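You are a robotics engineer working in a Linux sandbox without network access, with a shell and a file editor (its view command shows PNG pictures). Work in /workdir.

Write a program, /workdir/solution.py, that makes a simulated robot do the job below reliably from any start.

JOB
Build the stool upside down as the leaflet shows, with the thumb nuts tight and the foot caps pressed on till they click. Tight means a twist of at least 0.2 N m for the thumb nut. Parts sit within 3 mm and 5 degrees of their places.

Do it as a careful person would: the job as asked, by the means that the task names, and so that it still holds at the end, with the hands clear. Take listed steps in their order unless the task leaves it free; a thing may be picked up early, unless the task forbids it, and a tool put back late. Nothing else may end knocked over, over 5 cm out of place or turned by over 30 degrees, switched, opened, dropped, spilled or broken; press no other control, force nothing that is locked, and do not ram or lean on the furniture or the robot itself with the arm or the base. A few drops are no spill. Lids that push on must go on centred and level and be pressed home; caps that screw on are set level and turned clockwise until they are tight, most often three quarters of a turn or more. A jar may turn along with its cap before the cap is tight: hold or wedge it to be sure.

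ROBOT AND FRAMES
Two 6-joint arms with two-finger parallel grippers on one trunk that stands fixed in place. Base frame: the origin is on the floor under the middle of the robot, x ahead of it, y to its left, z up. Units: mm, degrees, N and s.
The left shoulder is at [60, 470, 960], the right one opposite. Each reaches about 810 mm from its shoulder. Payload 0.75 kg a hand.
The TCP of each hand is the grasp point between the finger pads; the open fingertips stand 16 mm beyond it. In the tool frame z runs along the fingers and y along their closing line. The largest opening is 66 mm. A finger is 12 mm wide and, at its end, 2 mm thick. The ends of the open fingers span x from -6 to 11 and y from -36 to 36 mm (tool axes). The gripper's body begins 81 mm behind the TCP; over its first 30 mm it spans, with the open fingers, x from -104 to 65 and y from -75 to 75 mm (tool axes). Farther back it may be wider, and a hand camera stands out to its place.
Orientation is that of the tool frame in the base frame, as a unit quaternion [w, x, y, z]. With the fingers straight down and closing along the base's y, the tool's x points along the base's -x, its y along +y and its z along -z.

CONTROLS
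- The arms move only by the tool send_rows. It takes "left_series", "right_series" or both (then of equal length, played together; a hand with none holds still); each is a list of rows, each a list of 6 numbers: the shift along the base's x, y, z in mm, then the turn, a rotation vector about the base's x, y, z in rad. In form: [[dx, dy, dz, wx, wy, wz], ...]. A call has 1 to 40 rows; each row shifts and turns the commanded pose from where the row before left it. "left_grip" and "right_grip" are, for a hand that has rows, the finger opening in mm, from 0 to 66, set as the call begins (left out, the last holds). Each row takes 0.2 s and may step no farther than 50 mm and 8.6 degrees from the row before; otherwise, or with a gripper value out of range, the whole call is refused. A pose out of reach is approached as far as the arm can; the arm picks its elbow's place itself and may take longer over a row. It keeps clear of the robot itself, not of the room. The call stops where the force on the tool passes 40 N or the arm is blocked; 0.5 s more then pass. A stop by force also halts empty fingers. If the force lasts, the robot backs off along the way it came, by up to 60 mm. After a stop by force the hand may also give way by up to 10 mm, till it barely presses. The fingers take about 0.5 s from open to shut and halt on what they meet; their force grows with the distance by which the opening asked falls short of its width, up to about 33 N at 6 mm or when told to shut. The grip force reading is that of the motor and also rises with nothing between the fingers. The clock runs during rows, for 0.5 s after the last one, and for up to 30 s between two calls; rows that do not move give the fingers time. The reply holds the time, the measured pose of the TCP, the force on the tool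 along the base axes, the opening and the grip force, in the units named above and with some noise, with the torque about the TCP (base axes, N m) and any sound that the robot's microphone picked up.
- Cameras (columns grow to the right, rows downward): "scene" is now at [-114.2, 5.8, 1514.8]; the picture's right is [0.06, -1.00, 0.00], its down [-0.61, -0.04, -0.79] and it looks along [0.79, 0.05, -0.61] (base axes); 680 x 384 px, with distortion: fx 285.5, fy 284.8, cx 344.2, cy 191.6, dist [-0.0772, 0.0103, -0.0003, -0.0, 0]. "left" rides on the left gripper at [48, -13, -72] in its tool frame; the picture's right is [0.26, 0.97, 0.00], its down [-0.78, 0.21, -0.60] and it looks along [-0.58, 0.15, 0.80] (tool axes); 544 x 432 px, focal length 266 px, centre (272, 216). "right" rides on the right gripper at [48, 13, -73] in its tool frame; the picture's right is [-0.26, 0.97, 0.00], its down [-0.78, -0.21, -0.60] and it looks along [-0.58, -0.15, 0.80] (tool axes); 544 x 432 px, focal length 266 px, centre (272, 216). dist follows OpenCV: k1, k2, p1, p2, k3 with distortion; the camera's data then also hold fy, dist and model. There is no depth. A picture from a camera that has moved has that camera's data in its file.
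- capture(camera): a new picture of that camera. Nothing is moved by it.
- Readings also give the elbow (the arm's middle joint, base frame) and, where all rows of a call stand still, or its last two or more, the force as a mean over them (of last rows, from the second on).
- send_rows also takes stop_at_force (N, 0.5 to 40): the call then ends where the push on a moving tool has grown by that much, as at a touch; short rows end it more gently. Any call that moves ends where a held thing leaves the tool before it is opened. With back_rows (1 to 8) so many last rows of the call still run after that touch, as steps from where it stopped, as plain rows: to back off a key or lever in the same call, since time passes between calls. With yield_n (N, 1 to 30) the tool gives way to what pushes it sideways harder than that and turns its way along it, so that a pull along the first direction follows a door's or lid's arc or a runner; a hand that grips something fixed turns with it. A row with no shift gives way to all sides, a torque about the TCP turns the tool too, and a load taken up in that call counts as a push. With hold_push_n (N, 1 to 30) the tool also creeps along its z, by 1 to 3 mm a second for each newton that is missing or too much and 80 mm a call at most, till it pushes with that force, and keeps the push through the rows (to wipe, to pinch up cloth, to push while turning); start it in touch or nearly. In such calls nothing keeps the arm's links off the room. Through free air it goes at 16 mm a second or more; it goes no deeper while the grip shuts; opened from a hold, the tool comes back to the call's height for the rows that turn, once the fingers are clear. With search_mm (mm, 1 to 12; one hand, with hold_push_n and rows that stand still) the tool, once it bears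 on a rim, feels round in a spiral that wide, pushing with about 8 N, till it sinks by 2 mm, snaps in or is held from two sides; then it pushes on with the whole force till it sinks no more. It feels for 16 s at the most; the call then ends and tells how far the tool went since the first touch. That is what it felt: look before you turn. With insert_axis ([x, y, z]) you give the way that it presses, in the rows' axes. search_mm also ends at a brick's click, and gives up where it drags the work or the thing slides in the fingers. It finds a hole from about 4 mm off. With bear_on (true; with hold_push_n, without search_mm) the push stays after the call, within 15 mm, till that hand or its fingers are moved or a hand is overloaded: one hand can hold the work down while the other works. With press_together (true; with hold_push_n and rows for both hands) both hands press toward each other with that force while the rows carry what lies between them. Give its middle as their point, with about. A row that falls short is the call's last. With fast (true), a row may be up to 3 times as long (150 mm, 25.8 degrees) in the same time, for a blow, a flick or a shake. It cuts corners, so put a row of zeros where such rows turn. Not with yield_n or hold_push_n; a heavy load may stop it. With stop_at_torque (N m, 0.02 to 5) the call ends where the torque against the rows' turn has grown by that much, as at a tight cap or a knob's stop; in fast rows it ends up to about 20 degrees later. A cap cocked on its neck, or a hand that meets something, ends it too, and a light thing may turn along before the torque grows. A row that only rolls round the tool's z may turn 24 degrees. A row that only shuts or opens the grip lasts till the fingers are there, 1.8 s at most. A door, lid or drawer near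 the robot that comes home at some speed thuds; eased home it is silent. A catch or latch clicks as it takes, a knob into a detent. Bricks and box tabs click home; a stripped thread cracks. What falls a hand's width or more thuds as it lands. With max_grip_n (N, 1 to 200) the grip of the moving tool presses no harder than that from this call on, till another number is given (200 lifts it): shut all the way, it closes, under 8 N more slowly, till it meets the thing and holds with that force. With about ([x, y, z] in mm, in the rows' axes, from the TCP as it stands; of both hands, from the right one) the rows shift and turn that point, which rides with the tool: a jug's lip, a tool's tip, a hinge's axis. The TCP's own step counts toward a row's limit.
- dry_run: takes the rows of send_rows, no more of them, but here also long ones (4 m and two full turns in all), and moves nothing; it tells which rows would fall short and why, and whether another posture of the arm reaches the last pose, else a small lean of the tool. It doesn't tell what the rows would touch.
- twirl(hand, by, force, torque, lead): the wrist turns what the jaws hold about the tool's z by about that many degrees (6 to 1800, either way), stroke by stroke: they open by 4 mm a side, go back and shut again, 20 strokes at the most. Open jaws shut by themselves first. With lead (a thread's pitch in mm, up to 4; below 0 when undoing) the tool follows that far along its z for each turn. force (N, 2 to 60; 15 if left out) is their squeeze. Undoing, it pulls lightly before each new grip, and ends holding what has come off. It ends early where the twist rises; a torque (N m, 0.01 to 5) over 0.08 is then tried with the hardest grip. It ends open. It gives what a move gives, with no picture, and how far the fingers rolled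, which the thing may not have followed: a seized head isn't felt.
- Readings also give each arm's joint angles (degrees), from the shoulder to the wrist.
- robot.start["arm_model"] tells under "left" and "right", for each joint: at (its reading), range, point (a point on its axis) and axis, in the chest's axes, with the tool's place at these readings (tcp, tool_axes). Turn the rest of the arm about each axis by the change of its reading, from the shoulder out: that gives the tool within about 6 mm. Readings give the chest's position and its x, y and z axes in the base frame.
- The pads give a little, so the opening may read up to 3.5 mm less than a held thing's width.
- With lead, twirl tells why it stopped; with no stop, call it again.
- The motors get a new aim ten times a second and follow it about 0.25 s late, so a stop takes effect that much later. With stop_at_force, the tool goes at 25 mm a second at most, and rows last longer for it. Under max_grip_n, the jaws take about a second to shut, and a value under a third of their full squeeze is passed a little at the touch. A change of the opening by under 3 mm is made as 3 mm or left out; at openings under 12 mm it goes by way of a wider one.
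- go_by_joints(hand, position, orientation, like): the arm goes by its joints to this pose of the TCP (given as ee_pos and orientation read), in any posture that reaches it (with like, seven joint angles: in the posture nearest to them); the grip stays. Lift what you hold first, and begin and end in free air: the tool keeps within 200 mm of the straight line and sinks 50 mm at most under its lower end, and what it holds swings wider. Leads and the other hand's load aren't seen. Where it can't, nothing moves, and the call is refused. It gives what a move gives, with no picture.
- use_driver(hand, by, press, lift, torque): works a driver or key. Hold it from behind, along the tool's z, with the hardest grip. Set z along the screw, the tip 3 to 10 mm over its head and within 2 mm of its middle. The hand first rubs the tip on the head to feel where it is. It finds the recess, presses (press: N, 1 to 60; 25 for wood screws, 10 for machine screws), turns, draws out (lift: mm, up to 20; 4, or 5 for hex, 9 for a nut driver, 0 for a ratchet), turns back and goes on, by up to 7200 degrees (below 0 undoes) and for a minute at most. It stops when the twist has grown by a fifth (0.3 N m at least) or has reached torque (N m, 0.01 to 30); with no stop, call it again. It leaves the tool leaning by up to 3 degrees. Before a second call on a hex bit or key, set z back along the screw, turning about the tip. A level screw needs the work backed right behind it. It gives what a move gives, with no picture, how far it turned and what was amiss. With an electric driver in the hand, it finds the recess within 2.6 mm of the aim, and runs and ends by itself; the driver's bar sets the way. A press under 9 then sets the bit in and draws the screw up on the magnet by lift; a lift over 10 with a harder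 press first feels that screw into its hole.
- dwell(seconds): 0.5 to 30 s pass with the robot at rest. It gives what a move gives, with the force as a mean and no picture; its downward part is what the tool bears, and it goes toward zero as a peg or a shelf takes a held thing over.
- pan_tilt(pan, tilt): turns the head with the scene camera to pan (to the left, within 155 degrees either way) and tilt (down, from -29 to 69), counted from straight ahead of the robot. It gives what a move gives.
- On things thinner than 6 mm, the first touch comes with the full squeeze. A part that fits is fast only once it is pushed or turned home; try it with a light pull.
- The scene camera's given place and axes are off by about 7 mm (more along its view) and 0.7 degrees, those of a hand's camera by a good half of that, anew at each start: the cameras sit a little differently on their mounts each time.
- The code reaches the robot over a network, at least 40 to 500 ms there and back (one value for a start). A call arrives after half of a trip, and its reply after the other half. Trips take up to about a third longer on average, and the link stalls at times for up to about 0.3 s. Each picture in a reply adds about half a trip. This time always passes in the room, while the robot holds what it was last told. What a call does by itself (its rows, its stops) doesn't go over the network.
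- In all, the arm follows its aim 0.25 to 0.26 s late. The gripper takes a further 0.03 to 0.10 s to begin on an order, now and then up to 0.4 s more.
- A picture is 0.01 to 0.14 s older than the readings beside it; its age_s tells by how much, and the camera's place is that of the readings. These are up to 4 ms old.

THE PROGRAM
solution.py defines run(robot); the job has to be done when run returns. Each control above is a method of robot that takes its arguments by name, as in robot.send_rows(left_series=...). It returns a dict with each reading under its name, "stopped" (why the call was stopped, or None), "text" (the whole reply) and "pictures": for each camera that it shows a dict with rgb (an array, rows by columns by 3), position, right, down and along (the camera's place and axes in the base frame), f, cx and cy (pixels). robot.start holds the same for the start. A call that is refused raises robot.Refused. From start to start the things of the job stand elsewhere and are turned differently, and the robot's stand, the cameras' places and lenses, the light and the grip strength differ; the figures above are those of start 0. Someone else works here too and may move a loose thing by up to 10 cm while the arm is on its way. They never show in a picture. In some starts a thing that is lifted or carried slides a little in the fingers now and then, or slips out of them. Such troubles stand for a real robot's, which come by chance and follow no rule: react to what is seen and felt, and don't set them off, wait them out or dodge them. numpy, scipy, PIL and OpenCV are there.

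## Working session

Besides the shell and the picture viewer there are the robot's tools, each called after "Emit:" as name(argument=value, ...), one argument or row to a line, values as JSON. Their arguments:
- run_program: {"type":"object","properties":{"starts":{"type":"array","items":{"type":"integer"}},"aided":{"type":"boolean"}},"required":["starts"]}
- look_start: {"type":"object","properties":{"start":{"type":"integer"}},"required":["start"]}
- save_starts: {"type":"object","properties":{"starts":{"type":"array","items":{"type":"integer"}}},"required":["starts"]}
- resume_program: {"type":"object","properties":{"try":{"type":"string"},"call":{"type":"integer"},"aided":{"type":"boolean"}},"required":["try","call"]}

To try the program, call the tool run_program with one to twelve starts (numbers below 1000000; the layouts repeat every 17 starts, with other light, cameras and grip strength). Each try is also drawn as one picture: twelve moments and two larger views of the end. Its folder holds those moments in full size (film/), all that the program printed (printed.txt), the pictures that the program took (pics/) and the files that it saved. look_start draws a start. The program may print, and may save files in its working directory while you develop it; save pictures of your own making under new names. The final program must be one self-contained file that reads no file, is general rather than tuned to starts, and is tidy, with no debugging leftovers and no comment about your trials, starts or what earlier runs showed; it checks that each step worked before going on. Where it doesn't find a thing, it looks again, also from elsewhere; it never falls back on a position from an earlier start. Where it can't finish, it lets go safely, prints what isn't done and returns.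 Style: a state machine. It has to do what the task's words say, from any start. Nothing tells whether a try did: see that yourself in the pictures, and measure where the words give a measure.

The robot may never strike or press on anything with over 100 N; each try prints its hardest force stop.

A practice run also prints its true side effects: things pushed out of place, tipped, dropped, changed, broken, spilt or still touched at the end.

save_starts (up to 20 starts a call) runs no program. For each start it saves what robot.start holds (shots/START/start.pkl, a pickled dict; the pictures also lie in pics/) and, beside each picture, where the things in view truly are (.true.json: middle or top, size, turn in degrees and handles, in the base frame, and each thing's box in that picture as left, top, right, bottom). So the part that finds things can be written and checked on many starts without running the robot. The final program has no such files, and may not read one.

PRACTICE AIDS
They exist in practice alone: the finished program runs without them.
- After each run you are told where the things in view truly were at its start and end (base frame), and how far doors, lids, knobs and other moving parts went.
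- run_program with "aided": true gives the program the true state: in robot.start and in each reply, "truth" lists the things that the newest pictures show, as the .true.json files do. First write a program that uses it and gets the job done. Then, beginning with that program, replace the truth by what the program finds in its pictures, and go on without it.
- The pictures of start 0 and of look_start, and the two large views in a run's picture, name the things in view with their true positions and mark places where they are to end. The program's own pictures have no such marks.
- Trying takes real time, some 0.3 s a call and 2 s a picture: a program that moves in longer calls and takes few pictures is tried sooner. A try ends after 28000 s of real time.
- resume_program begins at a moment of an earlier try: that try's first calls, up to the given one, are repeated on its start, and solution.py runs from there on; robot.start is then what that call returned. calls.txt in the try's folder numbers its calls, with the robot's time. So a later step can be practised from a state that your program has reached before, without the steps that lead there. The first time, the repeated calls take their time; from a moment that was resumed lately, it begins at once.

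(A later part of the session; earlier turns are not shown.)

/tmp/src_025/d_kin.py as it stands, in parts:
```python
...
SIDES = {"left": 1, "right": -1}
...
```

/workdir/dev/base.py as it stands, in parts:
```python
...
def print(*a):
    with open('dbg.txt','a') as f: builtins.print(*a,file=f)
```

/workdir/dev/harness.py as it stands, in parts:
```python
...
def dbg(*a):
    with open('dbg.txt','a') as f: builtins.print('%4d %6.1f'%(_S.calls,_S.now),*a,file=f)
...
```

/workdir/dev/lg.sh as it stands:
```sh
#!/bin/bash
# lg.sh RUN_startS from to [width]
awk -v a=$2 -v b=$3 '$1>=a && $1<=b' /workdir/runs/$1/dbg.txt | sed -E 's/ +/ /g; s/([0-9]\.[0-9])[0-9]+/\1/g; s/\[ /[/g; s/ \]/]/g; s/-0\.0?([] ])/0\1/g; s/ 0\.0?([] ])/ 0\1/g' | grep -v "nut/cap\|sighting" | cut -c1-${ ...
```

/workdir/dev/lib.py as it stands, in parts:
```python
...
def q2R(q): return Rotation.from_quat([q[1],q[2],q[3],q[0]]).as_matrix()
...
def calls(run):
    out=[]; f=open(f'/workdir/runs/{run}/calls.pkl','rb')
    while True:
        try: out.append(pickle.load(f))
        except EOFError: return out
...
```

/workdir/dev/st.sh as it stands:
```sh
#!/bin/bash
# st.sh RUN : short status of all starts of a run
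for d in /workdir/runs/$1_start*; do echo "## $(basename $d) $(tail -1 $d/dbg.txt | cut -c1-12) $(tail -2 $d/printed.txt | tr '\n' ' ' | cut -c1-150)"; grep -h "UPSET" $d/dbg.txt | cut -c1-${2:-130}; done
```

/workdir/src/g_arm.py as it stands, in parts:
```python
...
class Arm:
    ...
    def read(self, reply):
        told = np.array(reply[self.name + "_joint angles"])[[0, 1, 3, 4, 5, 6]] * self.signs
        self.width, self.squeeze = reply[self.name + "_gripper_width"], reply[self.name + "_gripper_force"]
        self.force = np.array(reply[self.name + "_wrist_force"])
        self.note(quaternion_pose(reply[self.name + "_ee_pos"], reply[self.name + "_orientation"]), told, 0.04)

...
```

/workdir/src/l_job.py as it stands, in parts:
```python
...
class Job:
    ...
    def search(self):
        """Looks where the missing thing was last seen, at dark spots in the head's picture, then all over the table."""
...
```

Emit:
run_program(
  starts=[1,2,4,5,6,7,8,10],
)

```text
start 1: the program ran to its end; ended at 1400 s after 894 calls; force stops 0; side effects: none; picture: runs/027_start1/film.png
truly, at the start (base frame, mm): stool seat middle [430.0, 100.0, 761.0], turned -92.0 degrees; tie strap middle [401.0, 426.0, 756.0], turned -95.0 degrees; tie strap middle [454.0, 421.0, 756.0], turned -95.0 degrees; gold stool leg middle [566.0, 465.0, 829.0], turned 180.0 degrees; washer middle [392.0, -147.0, 759.0], turned -88.0 degrees; gold stool leg middle [553.0, 346.0, 829.0], turned -173.0 degrees; washer middle [393.0, -197.0, 759.0], turned -88.0 degrees; gold stool leg middle [597.0, -149.0, 829.0], turned 164.0 degrees; washer middle [395.0, -247.0, 759.0], turned -88.0 degrees; gold stool leg middle [570.0, -346.0, 829.0], turned -119.0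 degrees; washer middle [396.0, -297.0, 759.0], turned -88.0 degrees; thumb nut middle [465.0, -172.0, 748.0], turned 127.0 degrees; foot cap middle [284.0, 501.0, 752.0], turned 104.0 degrees; thumb nut middle [275.0, -314.0, 748.0], turned -163.0 degrees; foot cap middle [513.0, 571.0, 752.0], turned -122.0 degrees; thumb nut middle [273.0, -149.0, 748.0], turned 141.0 degrees
truly, at the end (base frame, mm): stool seat middle [430.0, 101.0, 761.0], turned -92.0 degrees; tie strap middle [500.0, 98.0, 767.0], turned 88.0 degrees; tie strap middle [359.0, 103.0, 767.0], turned -92.0 degrees; gold stool leg middle [517.0, 183.0, 851.0], turned 178.0 degrees; gold stool leg middle [348.0, 188.0, 851.0], turned -92.0 degrees; gold stool leg middle [512.0, 12.0, 851.0], turned 88.0 degrees; gold stool leg middle [341.0, 19.0, 851.0], turned -2.0 degrees; thumb nut middle [465.0, -172.0, 748.0], turned 127.0 degrees; foot cap middle [284.0, 501.0, 752.0], turned 104.0 degrees; thumb nut middle [501.0, 202.0, 773.0], turned 138.0 degrees; foot cap middle [513.0, 571.0, 752.0], turned -122.0 degrees; thumb nut middle [273.0, -149.0, 748.0], turned 141.0 degrees; foot cap middle [314.0, 564.0, 752.0], turned 40.0 degrees; thumb nut middle [357.0, 33.0, 780.0], turned -52.0 degrees; foot cap middle [631.0, 152.0, 752.0], turned -81.0 degrees; strap rest middle [427.0, 424.0, 747.0], turned -95.0 degrees
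Not done: nut, nut, nut, cap, cap, cap, cap.

start 2: the program ran to its end; ended at 1454 s after 850 calls; force stops 0; side effects: none; picture: runs/027_start2/film.png
truly, at the start (base frame, mm): stool seat middle [550.0, 50.0, 761.0], turned -90.0 degrees; tie strap middle [450.0, 360.0, 756.0], turned -94.0 degrees; tie strap middle [503.0, 357.0, 756.0], turned -94.0 degrees; gold stool leg middle [616.0, 389.0, 829.0], turned -12.0 degrees; washer middle [465.0, -163.0, 759.0], turned -76.0 degrees; gold stool leg middle [858.0, 381.0, 829.0], turned -16.0 degrees; washer middle [477.0, -212.0, 759.0], turned -76.0 degrees; gold stool leg middle [699.0, -192.0, 829.0], turned -38.0 degrees; washer middle [489.0, -260.0, 759.0], turned -76.0 degrees; gold stool leg middle [697.0, -372.0, 829.0], turned -175.0 degrees; washer middle [501.0, -309.0, 759.0], turned -76.0 degrees; thumb nut middle [388.0, -309.0, 748.0], turned 63.0 degrees; foot cap middle [473.0, 543.0, 752.0], turned -18.0 degrees; thumb nut middle [402.0, -408.0, 748.0], turned -42.0 degrees; foot cap middle [390.0, 283.0, 752.0], turned -146.0 degrees; thumb nut middle [511.0, -366.0, 748.0], turned 1.0 degrees
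truly, at the end (base frame, mm): stool seat middle [438.0, 24.0, 761.0], turned -91.0 degrees; tie strap middle [369.0, 26.0, 767.0], turned 90.0 degrees; tie strap middle [508.0, 24.0, 767.0], turned -91.0 degrees; gold stool leg middle [355.0, 110.0, 851.0], turned -90.0 degrees; washer middle [509.0, 93.0, 771.0], turned 177.0 degrees; gold stool leg middle [525.0, 109.0, 851.0], turned 179.0 degrees; washer middle [369.0, 95.0, 771.0], turned -6.0 degrees; gold stool leg middle [353.0, -60.0, 851.0], turned -1.0 degrees; gold stool leg middle [523.0, -61.0, 851.0], turned 90.0 degrees; washer middle [507.0, -46.0, 771.0], turned -153.0 degrees; thumb nut middle [388.0, -309.0, 748.0], turned 63.0 degrees; foot cap middle [473.0, 543.0, 752.0], turned -18.0 degrees; thumb nut middle [368.0, -45.0, 780.0], turned -86.0 degrees; foot cap middle [390.0, 283.0, 752.0], turned -146.0 degrees; thumb nut middle [542.0, -54.0, 773.0], turned -47.0 degrees; foot cap middle [384.0, 232.0, 752.0], turned 47.0 degrees
Not done: nut, nut, nut, cap, cap, cap, cap.

start 4: the program ran to its end; ended at 2016 s after 1019 calls; force stops 0; side effects: none; picture: runs/027_start4/film.png
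truly, at the start (base frame, mm): stool seat middle [499.0, -70.0, 761.0], turned -86.0 degrees; tie strap middle [344.0, 206.0, 756.0], turned -88.0 degrees; tie strap middle [398.0, 208.0, 756.0], turned -88.0 degrees; gold stool leg middle [592.0, 317.0, 829.0], turned -176.0 degrees; washer middle [460.0, -279.0, 759.0], turned -101.0 degrees; gold stool leg middle [577.0, 174.0, 829.0], turned 36.0 degrees; washer middle [450.0, -328.0, 759.0], turned -101.0 degrees; gold stool leg middle [734.0, -553.0, 829.0], turned 158.0 degrees; washer middle [440.0, -377.0, 759.0], turned -101.0 degrees; gold stool leg middle [708.0, -386.0, 829.0], turned -113.0 degrees; washer middle [430.0, -426.0, 759.0], turned -101.0 degrees; thumb nut middle [334.0, -571.0, 748.0], turned -130.0 degrees; foot cap middle [645.0, 420.0, 752.0], turned -130.0 degrees; thumb nut middle [331.0, -286.0, 748.0], turned -111.0 degrees; foot cap middle [728.0, 298.0, 752.0], turned 155.0 degrees; thumb nut middle [611.0, -471.0, 748.0], turned -152.0 degrees
truly, at the end (base frame, mm): stool seat middle [435.0, -73.0, 761.0], turned -91.0 degrees; tie strap middle [505.0, -74.0, 767.0], turned 89.0 degrees; tie strap middle [364.0, -71.0, 767.0], turned -91.0 degrees; gold stool leg middle [521.0, 10.0, 851.0], turned 179.0 degrees; gold stool leg middle [353.0, 14.0, 851.0], turned -92.0 degrees; gold stool leg middle [519.0, -160.0, 851.0], turned 88.0 degrees; gold stool leg middle [348.0, -155.0, 851.0], turned -1.0 degrees; washer middle [363.0, -141.0, 771.0], turned -163.0 degrees; thumb nut middle [415.0, -147.0, 770.0], turned -109.0 degrees; foot cap middle [645.0, 420.0, 752.0], turned -130.0 degrees; thumb nut middle [367.0, -1.0, 780.0], turned -166.0 degrees; foot cap middle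 [728.0, 298.0, 752.0], turned 155.0 degrees; thumb nut middle [503.0, -145.0, 780.0], turned 140.0 degrees; foot cap middle [481.0, 335.0, 752.0], turned -58.0 degrees; thumb nut middle [400.0, -159.0, 777.0], turned 23.0 degrees; foot cap middle [311.0, 211.0, 752.0], turned -26.0 degrees
Not done: nut, nut, cap, cap, cap, cap.

start 5: the program ran to its end; ended at 954 s after 521 calls; force stops 0; side effects: none; picture: runs/027_start5/film.png
truly, at the start (base frame, mm): stool seat middle [450.0, 100.0, 761.0], turned -90.0 degrees; tie strap middle [401.0, 431.0, 756.0], turned -79.0 degrees; tie strap middle [453.0, 442.0, 756.0], turned -79.0 degrees; gold stool leg middle [574.0, 531.0, 829.0], turned -111.0 degrees; washer middle [323.0, -159.0, 759.0], turned -84.0 degrees; gold stool leg middle [564.0, 378.0, 829.0], turned -163.0 degrees; washer middle [329.0, -209.0, 759.0], turned -84.0 degrees; gold stool leg middle [528.0, -135.0, 829.0], turned -93.0 degrees; washer middle [335.0, -259.0, 759.0], turned -84.0 degrees; gold stool leg middle [749.0, -244.0, 829.0], turned -86.0 degrees; washer middle [340.0, -308.0, 759.0], turned -84.0 degrees; thumb nut middle [265.0, 37.0, 748.0], turned -70.0 degrees; foot cap middle [336.0, 305.0, 752.0], turned -85.0 degrees; thumb nut middle [269.0, -225.0, 748.0], turned 72.0 degrees; foot cap middle [424.0, 281.0, 752.0], turned 54.0 degrees; thumb nut middle [484.0, -297.0, 748.0], turned 64.0 degrees
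truly, at the end (base frame, mm): stool seat middle [450.0, 100.0, 761.0], turned -90.0 degrees; tie strap middle [380.0, 99.0, 767.0], turned -90.0 degrees; tie strap middle [520.0, 99.0, 767.0], turned 90.0 degrees; gold stool leg middle [365.0, 184.0, 851.0], turned -89.0 degrees; gold stool leg middle [534.0, 185.0, 851.0], turned -180.0 degrees; gold stool leg middle [365.0, 14.0, 851.0], turned 0.0 degrees; washer middle [380.0, 29.0, 771.0], turned -113.0 degrees; gold stool leg middle [535.0, 14.0, 851.0], turned 90.0 degrees; thumb nut middle [265.0, 37.0, 748.0], turned -70.0 degrees; foot cap middle [336.0, 305.0, 752.0], turned -85.0 degrees; thumb nut middle [269.0, -225.0, 748.0], turned 72.0 degrees; foot cap middle [424.0, 281.0, 752.0], turned 54.0 degrees; thumb nut middle [484.0, -297.0, 748.0], turned 64.0 degrees; foot cap middle [316.0, 454.0, 752.0], turned 21.0 degrees; thumb nut middle [291.0, -90.0, 748.0], turned 162.0 degrees; foot cap middle [378.0, 560.0, 752.0], turned 109.0 degrees
Not done: washer, nut, nut, nut, nut, cap, cap, cap, cap.

start 6: the program ran to its end; ended at 2000 s after 1267 calls; force stops 0; side effects: none; picture: runs/027_start6/film.png
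truly, at the start (base frame, mm): stool seat middle [422.0, 26.0, 761.0], turned -2.0 degrees; tie strap middle [378.0, 300.0, 756.0], turned -90.0 degrees; tie strap middle [432.0, 300.0, 756.0], turned -90.0 degrees; gold stool leg middle [682.0, 374.0, 829.0], turned 10.0 degrees; washer middle [390.0, -225.0, 759.0], turned -90.0 degrees; gold stool leg middle [529.0, 456.0, 829.0], turned 28.0 degrees; washer middle [390.0, -275.0, 759.0], turned -90.0 degrees; gold stool leg middle [485.0, -358.0, 829.0], turned -169.0 degrees; washer middle [390.0, -325.0, 759.0], turned -90.0 degrees; gold stool leg middle [778.0, -385.0, 829.0], turned 0.0 degrees; washer middle [390.0, -375.0, 759.0], turned -90.0 degrees; thumb nut middle [545.0, -456.0, 748.0], turned -95.0 degrees; foot cap middle [536.0, 281.0, 752.0], turned 76.0 degrees; thumb nut middle [302.0, -201.0, 748.0], turned 131.0 degrees; foot cap middle [330.0, 219.0, 752.0], turned 53.0 degrees; thumb nut middle [388.0, -519.0, 748.0], turned -105.0 degrees
truly, at the end (base frame, mm): stool seat middle [422.0, 26.0, 761.0], turned -2.0 degrees; tie strap middle [420.0, -45.0, 767.0], turned 178.0 degrees; tie strap middle [425.0, 95.0, 767.0], turned -1.0 degrees; gold stool leg middle [510.0, 107.0, 851.0], turned 179.0 degrees; washer middle [354.0, 97.0, 771.0], turned -153.0 degrees; gold stool leg middle [340.0, 112.0, 851.0], turned -92.0 degrees; washer middle [349.0, -42.0, 771.0], turned -107.0 degrees; gold stool leg middle [334.0, -56.0, 851.0], turned -3.0 degrees; gold stool leg middle [505.0, -62.0, 851.0], turned 88.0 degrees; washer middle [490.0, -47.0, 771.0], turned 88.0 degrees; thumb nut middle [350.0, -42.0, 780.0], turned -33.0 degrees; foot cap middle [544.0, -104.0, 934.0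], turned 178.0 degrees; thumb nut middle [494.0, 93.0, 780.0], turned -142.0 degrees; foot cap middle [292.0, -94.0, 934.0], turned 88.0 degrees; thumb nut middle [355.0, 98.0, 780.0], turned 3.0 degrees; foot cap middle [551.0, 146.0, 934.0], turned 179.0 degrees
The stool is built.

start 7: the program ran to its end; ended at 1486 s after 894 calls; force stops 0; side effects: none; picture: runs/027_start7/film.png
truly, at the start (base frame, mm): stool seat middle [461.0, 42.0, 761.0], turned -90.0 degrees; tie strap middle [382.0, 339.0, 756.0], turned -101.0 degrees; tie strap middle [435.0, 329.0, 756.0], turned -101.0 degrees; gold stool leg middle [595.0, 309.0, 829.0], turned -16.0 degrees; washer middle [409.0, -175.0, 759.0], turned -101.0 degrees; gold stool leg middle [686.0, 480.0, 829.0], turned 23.0 degrees; washer middle [400.0, -224.0, 759.0], turned -101.0 degrees; gold stool leg middle [692.0, -245.0, 829.0], turned -40.0 degrees; washer middle [391.0, -273.0, 759.0], turned -101.0 degrees; gold stool leg middle [514.0, -251.0, 829.0], turned 28.0 degrees; washer middle [381.0, -322.0, 759.0], turned -101.0 degrees; thumb nut middle [297.0, -295.0, 748.0], turned 44.0 degrees; foot cap middle [277.0, 97.0, 752.0], turned 86.0 degrees; thumb nut middle [271.0, 4.0, 748.0], turned 173.0 degrees; foot cap middle [511.0, 479.0, 752.0], turned 156.0 degrees; thumb nut middle [297.0, -152.0, 748.0], turned -165.0 degrees
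truly, at the end (base frame, mm): stool seat middle [461.0, 43.0, 761.0], turned -90.0 degrees; tie strap middle [391.0, 41.0, 767.0], turned -90.0 degrees; tie strap middle [531.0, 42.0, 767.0], turned -90.0 degrees; gold stool leg middle [376.0, 127.0, 851.0], turned -90.0 degrees; washer middle [390.0, 112.0, 771.0], turned -153.0 degrees; gold stool leg middle [545.0, 128.0, 851.0], turned -179.0 degrees; gold stool leg middle [546.0, -43.0, 851.0], turned 90.0 degrees; gold stool leg middle [377.0, -43.0, 851.0], turned 1.0 degrees; thumb nut middle [520.0, -62.0, 773.0], turned -106.0 degrees; foot cap middle [277.0, 97.0, 752.0], turned 86.0 degrees; thumb nut middle [391.0, 112.0, 780.0], turned 145.0 degrees; foot cap middle [511.0, 479.0, 752.0], turned 156.0 degrees; thumb nut middle [391.0, -28.0, 780.0], turned 176.0 degrees; foot cap middle [316.0, 463.0, 752.0], turned -37.0 degrees; thumb nut middle [537.0, -152.0, 748.0], turned -22.0 degrees; foot cap middle [417.0, 494.0, 752.0], turned -43.0 degrees
Not done: nut, nut, cap, cap, cap, cap.

start 8: the program ran to its end; ended at 2796 s after 1668 calls; force stops 0; side effects: none; picture: runs/027_start8/film.png
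truly, at the start (base frame, mm): stool seat middle [485.0, -12.0, 761.0], turned -86.0 degrees; tie strap middle [367.0, 276.0, 756.0], turned -87.0 degrees; tie strap middle [420.0, 278.0, 756.0], turned -87.0 degrees; gold stool leg middle [530.0, 357.0, 829.0], turned -35.0 degrees; washer middle [387.0, -234.0, 759.0], turned -112.0 degrees; gold stool leg middle [755.0, 331.0, 829.0], turned 42.0 degrees; washer middle [368.0, -281.0, 759.0], turned -112.0 degrees; gold stool leg middle [645.0, -370.0, 829.0], turned -91.0 degrees; washer middle [349.0, -327.0, 759.0], turned -112.0 degrees; gold stool leg middle [482.0, -434.0, 829.0], turned -85.0 degrees; washer middle [331.0, -373.0, 759.0], turned -112.0 degrees; thumb nut middle [272.0, -464.0, 748.0], turned -68.0 degrees; foot cap middle [402.0, 427.0, 752.0], turned 74.0 degrees; thumb nut middle [500.0, -285.0, 748.0], turned 10.0 degrees; foot cap middle [293.0, 192.0, 752.0], turned 124.0 degrees; thumb nut middle [268.0, -164.0, 748.0], turned -78.0 degrees
truly, at the end (base frame, mm): stool seat middle [486.0, -13.0, 761.0], turned -86.0 degrees; tie strap middle [417.0, -19.0, 767.0], turned 94.0 degrees; tie strap middle [556.0, -8.0, 767.0], turned -85.0 degrees; gold stool leg middle [395.0, 65.0, 851.0], turned -86.0 degrees; gold stool leg middle [564.0, 79.0, 851.0], turned -175.0 degrees; gold stool leg middle [577.0, -92.0, 851.0], turned 94.0 degrees; gold stool leg middle [408.0, -104.0, 851.0], turned 4.0 degrees; thumb nut middle [411.0, 52.0, 780.0], turned 107.0 degrees; foot cap middle [597.0, 119.0, 951.0], turned -48.0 degrees; thumb nut middle [551.0, 62.0, 780.0], turned -36.0 degrees; foot cap middle [371.0, -147.0, 934.0], turned -176.0 degrees; thumb nut middle [422.0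, -88.0, 780.0], turned -149.0 degrees; foot cap middle [564.0, 180.0, 752.0], turned 122.0 degrees; thumb nut middle [562.0, -78.0, 780.0], turned -125.0 degrees; foot cap middle [352.0, 101.0, 934.0], turned 94.0 degrees; washer board middle [358.0, -307.0, 751.0], turned -111.0 degrees
Not done: cap, cap.

start 10: the program ran to its end; ended at 3377 s after 2585 calls; force stops 0; side effects: none; picture: runs/027_start10/film.png
truly, at the start (base frame, mm): stool seat middle [501.0, 29.0, 761.0], turned -173.0 degrees; tie strap middle [413.0, 318.0, 756.0], turned -120.0 degrees; tie strap middle [460.0, 291.0, 756.0], turned -120.0 degrees; gold stool leg middle [539.0, 497.0, 829.0], turned -1.0 degrees; washer middle [358.0, -221.0, 759.0], turned -96.0 degrees; gold stool leg middle [739.0, 359.0, 829.0], turned -10.0 degrees; washer middle [353.0, -271.0, 759.0], turned -96.0 degrees; gold stool leg middle [510.0, -275.0, 829.0], turned 60.0 degrees; washer middle [348.0, -321.0, 759.0], turned -96.0 degrees; gold stool leg middle [713.0, -404.0, 829.0], turned -98.0 degrees; washer middle [343.0, -370.0, 759.0], turned -96.0 degrees; thumb nut middle [274.0, -240.0, 748.0], turned -93.0 degrees; foot cap middle [651.0, 254.0, 752.0], turned 26.0 degrees; thumb nut middle [276.0, 15.0, 748.0], turned 154.0 degrees; foot cap middle [278.0, 388.0, 752.0], turned -21.0 degrees; thumb nut middle [434.0, -406.0, 748.0], turned -56.0 degrees
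truly, at the end (base frame, mm): stool seat middle [467.0, 1.0, 761.0], turned -175.0 degrees; tie strap middle [461.0, 71.0, 767.0], turned -175.0 degrees; tie strap middle [474.0, -68.0, 767.0], turned -175.0 degrees; gold stool leg middle [375.0, 78.0, 851.0], turned -85.0 degrees; washer middle [531.0, 77.0, 771.0], turned -64.0 degrees; gold stool leg middle [545.0, 93.0, 851.0], turned -175.0 degrees; washer middle [404.0, -75.0, 771.0], turned -92.0 degrees; gold stool leg middle [391.0, -91.0, 851.0], turned 5.0 degrees; washer middle [390.0, 65.0, 771.0], turned 104.0 degrees; gold stool leg middle [560.0, -76.0, 851.0], turned 95.0 degrees; washer middle [544.0, -63.0, 771.0], turned 29.0 degrees; thumb nut middle [274.0, -240.0, 748.0], turned -93.0 degrees; foot cap middle [651.0, 254.0, 752.0], turned 26.0 degrees; thumb nut middle [276.0, 15.0, 748.0], turned 154.0 degrees; foot cap middle [278.0, 388.0, 752.0], turned -21.0 degrees; thumb nut middle [434.0, -406.0, 748.0], turned -56.0 degrees
Not done: nut, nut, nut, nut, cap, cap, cap, cap.
```

```bash
cd /workdir; dev/st.sh 027 110 | sed 's/UPSET //; s/Upset//'
```

```text
## 027_start1  894 1399.7  Not done: nut, nut, nut, cap, cap, cap, cap. 
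 234  290.9 FIT ('the leg does not go on')
 317  414.6 FIT ('stopped in row 4 (left hand): the held thing left the tool; the commanded pose is
 699  960.0 PICK ('the nut is not where it was')
 727 1002.1 FIT ('the nut is not seen clearly in the hand')
 778 1089.5 CHECK ('the nut does not sit right')
## 027_start10 2584 3375.7  Not done: nut, nut, nut, nut, cap, cap, cap, cap. 
 722 1038.2 TIGHTEN ('the nut does not come tight')
1072 1486.6 TIGHTEN ('the nut does not come tight')
1435 1944.7 TIGHTEN ('the nut does not come tight')
1813 2418.6 TIGHTEN ('the nut does not come tight')
2199 2897.6 TIGHTEN ('the nut does not come tight')
2583 3374.1 TIGHTEN ('the nut does not come tight')
## 027_start2  850 1453.9  Not done: nut, nut, nut, cap, cap, cap, cap. 
 270  435.6 PICK ('the leg has slipped in the fingers')
 744 1160.6 CHECK ('the nut does not sit right')
## 027_start4 1019 2016.2  Not done: nut, nut, cap, cap, cap, cap. 
 860 1567.2 CHECK ('the nut does not sit right')
 890 1626.7 CHECK ('the nut does not sit right')
## 027_start5  521  954.4  Not done: washer, nut, nut, nut, nut, cap, cap, cap, cap. 
 384  574.3 SET_DOWN ('stopped in row 21 (right hand): the held thing left the tool; the commanded 
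## 027_start6 1267 2000.1  The stool is built. 
 315  460.2 FIT ('the washer has slipped in the fingers')
## 027_start7  894 1486.0  Not done: nut, nut, cap, cap, cap, cap. 
  25   45.7 PICK ('the leg is not where it was')
 839 1394.1 TIGHTEN ('lost hold of the nut')
 851 1413.2 TIGHTEN ('lost hold of the nut')
 863 1432.2 TIGHTEN ('lost hold of the nut')
 877 1453.7 TIGHTEN ('lost hold of the nut')
 893 1478.8 TIGHTEN ('lost hold of the nut')
## 027_start8 1668 2795.9  Not done: cap, cap. 
1130 1799.5 TIGHTEN ('the nut does not come tight')
1183 1891.7 FIT ('the nut has slipped in the fingers')
1387 2296.3 FIT ('stopped in row 12 (left hand): the held thing left the tool; the commanded pose i
1441 2401.1 FIT ('out of reach')
1461 2429.9 FIT ('stopped in row 31 (left hand): the held thing left the tool; the commanded pose i
1658 2780.5 FIT ('the cap does not go on')
```

```bash
cd /workdir; cat > dev/strokes.py <<'E'
import sys,glob,re
for f in sorted(glob.glob(f'/workdir/runs/{sys.argv[1]}_start*/dbg.txt')):
    S=[]
    def flush():
        if S: print(f.split('/')[-2][9:],hdr,len(S),'strokes; t %.0f'%(S[-1][0]-S[0][0]),'|',' '.join('%d/%.2f/%.1f'%s[1:] for s in S[:2]),'...',' '.join('%d/%.2f/%.1f'%s[1:] for s in S[-3:]),'maxtw %.2f'%max([s[2] for s in S[:-2]]+[0])); S.clear()
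    for l in open(f):
        if '  strokes' in l: flush(); hdr=' '.join(l.split()[:1]+l.split()[3:])
        m=re.search(r'([\d.]+) STROKE \d+ turned (-?\d+) twist (-?[\d.]+) width [\d.]+ height (-?[\d.]+)',l)
        if m: S.append((float(m[1]),int(m[2]),float(m[3]),float(m[4])))
    flush()
E
python3 dev/strokes.py 027
```

```text
1 598 2.2 left tilt 5 120 24 strokes; t 147 | 119/0.03/6.4 119/0.07/6.0 ... 16/0.21/0.9 18/0.15/0.9 17/0.33/0.8 maxtw 0.27
10 424 2.2 right tilt 5 120 70 strokes; t 414 | 119/0.05/5.3 119/0.05/5.0 ... 14/0.15/1.2 12/0.19/1.1 11/0.24/1.1 maxtw 0.29
10 726 2.3 right tilt 5 120 70 strokes; t 429 | 14/0.20/0.5 12/0.24/0.5 ... 18/0.22/1.5 12/0.26/1.5 18/0.22/1.4 maxtw 0.31
10 1076 2.3 right tilt 5 120 70 strokes; t 438 | 11/0.22/0.8 14/0.22/0.7 ... 13/0.29/1.5 17/0.22/1.7 13/0.22/1.6 maxtw 0.30
10 1439 2.3 right tilt 5 120 70 strokes; t 454 | 14/0.21/0.6 11/0.20/0.6 ... 15/0.21/1.3 14/0.22/1.6 13/0.15/1.5 maxtw 0.33
10 1817 2.3 right tilt 5 120 70 strokes; t 460 | 12/0.22/0.8 12/0.21/0.7 ... 12/0.17/1.6 14/0.14/1.7 13/0.20/1.6 maxtw 0.25
10 2203 2.3 right tilt 5 120 70 strokes; t 458 | 12/0.23/0.8 12/0.18/0.8 ... 12/0.19/1.6 12/0.16/1.8 14/0.15/1.8 maxtw 0.31
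2 617 2.2 right tilt 5 120 27 strokes; t 159 | 119/0.04/4.9 119/0.07/4.6 ... 25/0.24/-1.1 25/0.27/-1.1 66/0.32/-1.1 maxtw 0.26
4 556 2.6 right tilt 10 120 20 strokes; t 154 | 119/0.04/6.1 119/0.07/5.8 ... 119/0.05/1.0 119/0.10/0.7 90/0.33/0.4 maxtw 0.11
4 661 2.6 right tilt 5 100 36 strokes; t 301 | 99/0.12/6.4 98/0.08/6.1 ... 20/0.22/0.5 19/0.22/0.4 2/0.49/0.4 maxtw 0.24
6 468 3.3 right tilt 14 120 22 strokes; t 152 | 119/0.07/6.2 118/0.03/5.9 ... 25/0.11/0.4 19/0.29/0.4 18/0.34/0.4 maxtw 0.23
6 590 2.2 right tilt 5 120 21 strokes; t 137 | 119/0.23/5.7 118/0.31/5.4 ... 73/0.18/0.6 18/0.28/0.4 20/0.30/0.6 maxtw 0.31
6 710 2.6 left tilt 10 120 52 strokes; t 325 | 119/0.06/5.2 119/0.06/4.8 ... 24/0.22/0.2 21/0.18/0.2 36/0.34/0.1 maxtw 0.30
6 978 2.6 left tilt 10 120 36 strokes; t 247 | 119/0.12/5.6 118/0.14/5.2 ... 78/0.29/-0.7 31/0.21/-0.7 97/0.38/-0.7 maxtw 0.29
7 478 2.9 right tilt 10 120 44 strokes; t 320 | 119/0.11/4.6 118/0.13/4.2 ... 10/0.22/-1.2 12/0.26/-1.2 8/0.32/-1.2 maxtw 0.29
7 714 3.1 left tilt 14 120 20 strokes; t 140 | 119/0.03/5.8 120/0.08/5.5 ... 100/0.27/0.0 4/0.29/0.0 4/0.31/0.0 maxtw 0.27
7 825 6.2 right tilt 21 120 3 strokes; t 13 | 119/0.02/5.5 119/0.07/5.1 ... 119/0.02/5.5 119/0.07/5.1 119/0.01/4.8 maxtw 0.02
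7 843 6.2 right tilt 21 120 1 strokes; t 0 | 120/-0.01/4.8 ... 120/-0.01/4.8 maxtw 0.00
7 855 6.2 right tilt 21 120 1 strokes; t 0 | 120/-0.04/4.8 ... 120/-0.04/4.8 maxtw 0.00
7 867 6.2 right tilt 21 120 1 strokes; t 0 | 119/0.04/4.8 ... 119/0.04/4.8 maxtw 0.00
7 881 6.2 right tilt 21 120 1 strokes; t 0 | 93/0.00/4.8 ... 93/0.00/4.8 maxtw 0.00
8 516 2.2 right tilt 5 120 24 strokes; t 161 | 119/0.10/5.5 119/0.09/5.1 ... 7/0.28/-0.8 7/0.30/-0.8 7/0.32/-0.8 maxtw 0.28
8 664 4.0 right tilt 18 120 20 strokes; t 146 | 119/0.09/5.6 119/0.11/5.3 ... 118/0.09/-0.0 40/0.27/-0.0 5/0.36/-0.0 maxtw 0.14
8 780 2.2 left tilt 5 120 70 strokes; t 506 | 119/0.04/5.9 119/0.05/5.6 ... 6/0.28/0.6 9/0.22/0.7 6/0.20/0.7 maxtw 0.30
8 1134 2.2 left tilt 5 120 1 strokes; t 0 | 4/0.37/0.4 ... 4/0.37/0.4 maxtw 0.00
8 1217 4.0 left tilt 18 120 19 strokes; t 151 | 119/0.10/6.0 119/0.12/5.7 ... 119/0.07/0.6 118/0.29/0.3 11/0.35/0.0 maxtw 0.12
```

```bash
cd /workdir; for s in 6 8; do grep "===" runs/027_start$s/dbg.txt | awk '{print $2,$4,$6,$7}' | awk 'NR==1||$2=="TIGHTEN"||p=="TIGHTEN"{print} {p=$2} END{print}' | tr '\n' ';'; echo; done; dev/lg.sh 027_start10 490 545 170 | cut -c1-150 | head -60
```

```text
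0.0 SURVEY 0 22:26:30;681.0 TIGHTEN 61 22:40:47;852.4 CHOOSE 64 22:47:24;887.5 TIGHTEN 68 22:48:03;1045.0 CHOOSE 72 22:55:50;1093.4 TIGHTEN 75 22:57:18;1450.9 CHOOSE 80 23:09:12;1527.9 TIGHTEN 87 23:10:32;1791.8 CHOOSE 91 23:18:38;1991.5 CHOOSE 101 23:23:37;
0.0 SURVEY 0 22:26:28;791.8 TIGHTEN 70 22:42:03;974.2 CHOOSE 74 22:48:54;1050.6 TIGHTEN 80 22:51:43;1218.7 CHOOSE 83 22:56:56;1270.3 TIGHTEN 86 22:58:15;1799.5 REGROUP 93 23:14:53;1804.3 TIGHTEN 93 23:15:01;1825.9 CHOOSE 94 23:15:29;1947.3 TIGHTEN 104 23:17:29;2118.0 CHOOSE 107 23:22:17;2780.5 REGROUP 132 23:39:32;
 490 736.8 nudge [-1.4 -1.7 -2.9 -0.2 0.2 0] by [-2.2 -2.5 -0.5] exp [-1.5 -1.7 -2.9 -0.2 0.1 0] got [-2.0 -1.9 -3.2 -0.2 0.2 0]
 492 739.4 >> send_rows ['stopped in row 6 (right hand): the torque grew by the amount asked; the commanded pose is now the measured one']
 494 741.5 STROKE 20 turned 13 twist 0.2 width 24.5 height 0 miss [-1.1 0 -2.1]
 496 745.3 >> send_rows ['stopped in row 6 (right hand): the torque grew by the amount asked; the commanded pose is now the measured one']
 498 747.7 STROKE 21 turned 12 twist 0.1 width 24.5 height 0 miss [0.8 -0.2 -0.5]
 500 751.2 >> send_rows ['stopped in row 6 (right hand): the torque grew by the amount asked; the commanded pose is now the measured one']
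 502 753.3 STROKE 22 turned 13 twist 0.2 width 24.5 height 0 miss [1.0 -0.5 -0.7]
 504 756.7 >> send_rows ['stopped in row 6 (right hand): the torque grew by the amount asked; the commanded pose is now the measured one']
 506 758.9 STROKE 23 turned 12 twist 0.2 width 24.5 height 0 miss [1.1 -0.7 -0.8]
 508 760.4 look r [0.1 0 -0.2 0 0 0.1] seat 0.4 leg 0.5 stra 0.9 stra 0.4 nut 0.5 wash 0.9
 509 762.6 >> send_rows ['stopped in row 6 (right hand): the torque grew by the amount asked; the commanded pose is now the measured one']
 511 764.8 STROKE 24 turned 13 twist 0.1 width 24.5 height 0.3 miss [0.3 -0.1 -1.6]
 513 768.2 >> send_rows ['stopped in row 6 (right hand): the torque grew by the amount asked; the commanded pose is now the measured one']
 515 770.4 STROKE 25 turned 12 twist 0.1 width 24.5 height 0.3 miss [1.8 -0.7 -1.5]
 517 774.1 >> send_rows ['stopped in row 6 (right hand): the torque grew by the amount asked; the commanded pose is now the measured one']
 519 776.3 STROKE 26 turned 12 twist 0.1 width 24.5 height 0.2 miss [1.6 -0.7 -1.3]
 521 778.8 nudge [1.5 -1.8 2.7 0 0. 0] by [3.8 -0.7 4.4] exp [1.5 -1.5 2.5 -0.2 0.2 0.1] got [1.8 -1.7 2.4 -0.2 0.2 0.4]
 523 781.4 >> send_rows ['stopped in row 6 (right hand): the torque grew by the amount asked; the commanded pose is now the measured one']
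 525 783.6 STROKE 27 turned 13 twist 0.1 width 24.5 height 0.2 miss [2.3 -0.9 -2.5]
 527 785.1 look r [0.1 0 0 0.0 0 0] seat 0.4 leg 0.4 stra 0.7 stra 0.3 nut 0.5 wash 0.9
 528 787.3 >> send_rows ['stopped in row 6 (right hand): the torque grew by the amount asked; the commanded pose is now the measured one']
 530 789.4 STROKE 28 turned 13 twist 0.1 width 24.5 height 0.4 miss [-0.7 0.3 -1.2]
 532 792.8 >> send_rows ['stopped in row 6 (right hand): the torque grew by the amount asked; the commanded pose is now the measured one']
 534 795.1 STROKE 29 turned 12 twist 0.2 width 24.5 height 0.4 miss [1.1 -1.0 -1.1]
 536 798.5 >> send_rows ['stopped in row 6 (right hand): the torque grew by the amount asked; the commanded pose is now the measured one']
 538 800.6 STROKE 30 turned 13 twist 0.2 width 24.5 height 0.4 miss [1.4 -0.7 -1.7]
 540 804.0 >> send_rows ['stopped in row 6 (right hand): the torque grew by the amount asked; the commanded pose is now the measured one']
 542 806.2 STROKE 31 turned 13 twist 0.2 width 24.5 height 0.3 miss [1.8 -0.8 -1.3]
 544 807.7 look r [0.1 0 0.1 0 0 -0.2] seat 0.4 leg 0.5 stra 0.7 stra 0.4 nut 0.5 wash 1.0
 545 809.0 nudge [-0.1 -0.3 2.0 0 0. 0] by [1.9 1.6 4.2] exp [-0.1 -0.2 1.8 -0.2 0.1 0] got [-0.3 1.3 3.0 0 0 0]
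```

```bash
cd /workdir; cat > dev/tw.py <<'E'
exec(open('/workdir/dev/lib.py').read())
run,a,b=sys.argv[1],int(sys.argv[2]),int(sys.argv[3]); prev=None
for c,n,kw,r in calls(run):
    if n=='capture' or 'left_ee_pos' not in r: continue
    h=kw.get('hand') or ('left' if 'left_series' in kw else 'right')
    if a<=c<=b and prev:
        R=q2R(r[h+'_orientation']); ax=R[:,2]
        rows=np.array(kw.get(h+'_series',np.zeros((1,6))))
        print(c,n[:4],'cmd %.1f'%np.degrees(rows[:,3:].sum(0)@ax),'rolled %.1f'%((r[h+'_joint angles'][6]-prev[h+'_joint angles'][6])*-SIDES[h]),'tq %.2f'%(-np.dot(r[h+'_wrist_torque'],ax)),'w %.1f g %.0f'%(r[h+'_gripper_width'],r[h+'_gripper_force']),'F',np.round(r[h+'_wrist_force']),'STOP' if r['stopped'] else '', kw.get(h+'_grip',''))
    prev=r
E
python3 dev/tw.py 027_start10 478 508; python3 dev/tw.py 027_start8 730 748
```

```text
478 send cmd 119.9 rolled 117.8 tq 0.23 w 25.2 g 33 F [3. 2. 1.]  0.0
479 send cmd -119.9 rolled -118.1 tq -0.00 w 38.2 g 0 F [ 1. -0. -1.]  38.0
480 send cmd 119.9 rolled 29.8 tq -0.29 w 24.5 g 33 F [-0.  1.  1.] STOP 0.0
481 go_b cmd 0.0 rolled -0.3 tq 0.10 w 24.5 g 33 F [1. 1. 4.]  
482 send cmd 2.5 rolled 2.0 tq 0.18 w 24.5 g 33 F [-0.  2.  3.]  0.0
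483 send cmd -32.9 rolled -31.5 tq 0.00 w 37.5 g 0 F [-1. -0. -0.]  38.0
484 send cmd 119.9 rolled 20.9 tq -0.31 w 24.5 g 33 F [-1. -1. -0.] STOP 0.0
485 go_b cmd 0.0 rolled -0.3 tq -0.03 w 24.5 g 34 F [2. 0. 3.]  
486 send cmd 2.5 rolled 1.8 tq 0.19 w 24.5 g 33 F [ 0. -0.  1.]  0.0
487 send cmd -23.9 rolled -22.7 tq 0.01 w 37.5 g 0 F [ 1.  2. -0.]  38.0
489 send cmd 0.0 rolled -0.2 tq -0.03 w 37.5 g 0 F [-3. -2.  0.]  
490 send cmd 0.0 rolled 0.0 tq 0.01 w 37.5 g 0 F [ 2.  2. -0.]  
491 go_b cmd 0.0 rolled 0.0 tq 0.00 w 37.5 g 0 F [ 1.  1. -0.]  
492 send cmd 119.9 rolled 13.9 tq -0.23 w 24.5 g 33 F [-2. -1.  0.] STOP 0.0
493 go_b cmd 0.0 rolled -0.5 tq 0.08 w 24.5 g 33 F [1. 2. 3.]  
494 send cmd 2.5 rolled 2.0 tq 0.19 w 24.5 g 33 F [ 0. -1. -1.]  0.0
495 send cmd -16.5 rolled -14.8 tq -0.02 w 37.5 g 0 F [ 2.  2. -1.]  38.0
496 send cmd 119.9 rolled 12.0 tq -0.17 w 24.5 g 34 F [-3. -2.  1.] STOP 0.0
497 go_b cmd 0.0 rolled -0.2 tq 0.08 w 24.5 g 33 F [1. 1. 4.]  
498 send cmd 2.5 rolled 2.1 tq 0.16 w 24.5 g 33 F [-2. -0.  1.]  0.0
499 send cmd -15.3 rolled -14.1 tq -0.03 w 37.5 g 0 F [ 1.  2. -1.]  38.0
500 send cmd 119.9 rolled 13.6 tq -0.20 w 24.5 g 34 F [-2. -1.  2.] STOP 0.0
501 go_b cmd 0.0 rolled -0.3 tq 0.10 w 24.5 g 33 F [1. 1. 3.]  
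502 send cmd 2.5 rolled 1.6 tq 0.20 w 24.5 g 33 F [-0. -0.  0.]  0.0
503 send cmd -16.6 rolled -14.6 tq -0.06 w 37.5 g 0 F [ 2.  4. -0.]  38.0
504 send cmd 119.9 rolled 12.7 tq -0.21 w 24.5 g 33 F [-3. -1. -0.] STOP 0.0
505 go_b cmd 0.0 rolled -0.2 tq 0.11 w 24.5 g 33 F [1. 2. 3.]  
506 send cmd 2.5 rolled 1.5 tq 0.20 w 24.5 g 33 F [-0. -1.  0.]  0.0
507 send cmd -16.0 rolled -14.1 tq 0.00 w 37.5 g 0 F [ 2.  2. -0.]  38.0
731 send cmd 119.9 rolled 118.4 tq 0.12 w 26.4 g 31 F [-1. -3.  1.]  0.0
732 send cmd -119.9 rolled -118.4 tq 0.01 w 38.3 g 0 F [-1. -1.  1.]  38.0
733 send cmd 119.9 rolled 118.4 tq 0.08 w 26.2 g 30 F [-1. -1. -0.]  0.0
734 send cmd -119.9 rolled -118.1 tq 0.01 w 38.3 g 0 F [-1. -0.  0.]  38.0
735 send cmd -0.0 rolled -0.8 tq 0.02 w 38.3 g 0 F [3. 2. 0.]  
736 send cmd -0.0 rolled 0.0 tq 0.00 w 38.3 g 0 F [3. 2. 0.]  
737 go_b cmd 0.0 rolled 0.0 tq 0.02 w 38.3 g 0 F [-2. -2.  1.]  
738 send cmd 119.9 rolled 40.8 tq -0.17 w 26.0 g 31 F [-0. -0.  2.] STOP 0.0
739 go_b cmd 0.0 rolled -0.5 tq 0.02 w 26.0 g 32 F [ 2.  0. -3.]  
740 send cmd 2.5 rolled 1.4 tq 0.27 w 26.0 g 31 F [-2. -3. -3.]  0.0
741 send cmd -43.1 rolled -40.8 tq 0.03 w 37.8 g 0 F [1. 1. 0.]  38.0
742 send cmd 0.0 rolled -0.4 tq -0.02 w 37.8 g 0 F [ 4.  3. -1.]  
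743 send cmd -0.0 rolled 0.0 tq -0.00 w 37.8 g 0 F [ 3.  3. -1.]  
744 go_b cmd 0.0 rolled 0.0 tq -0.00 w 37.8 g 0 F [-3. -3. -1.]  
745 send cmd 119.9 rolled 5.7 tq -0.10 w 24.9 g 31 F [1. 2. 2.] STOP 0.0
746 go_b cmd 0.0 rolled -0.3 tq 0.11 w 24.6 g 31 F [-2. -1. -3.]  
747 send cmd 2.5 rolled 0.9 tq 0.35 w 24.6 g 31 F [-0. -1. -3.]  0.0
748 go_b cmd 0.0 rolled 0.1 tq -0.03 w 24.9 g 32 F [-1. -2. -5.]  
```

```bash
cd /workdir; ls; wc -l src/*
```

```text
dev
pics
runs
shots
solution.py
src
start0
v
   204 src/a_geom.py
   107 src/b_pic.py
    73 src/c_fit.py
    81 src/d_kin.py
    71 src/e_parts.py
   142 src/f_belief.py
   120 src/f_find.py
   239 src/g_arm.py
   228 src/h_world.py
   157 src/i_room.py
   233 src/j_cell.py
   303 src/k_plan.py
   528 src/l_job.py
  2486 total
```

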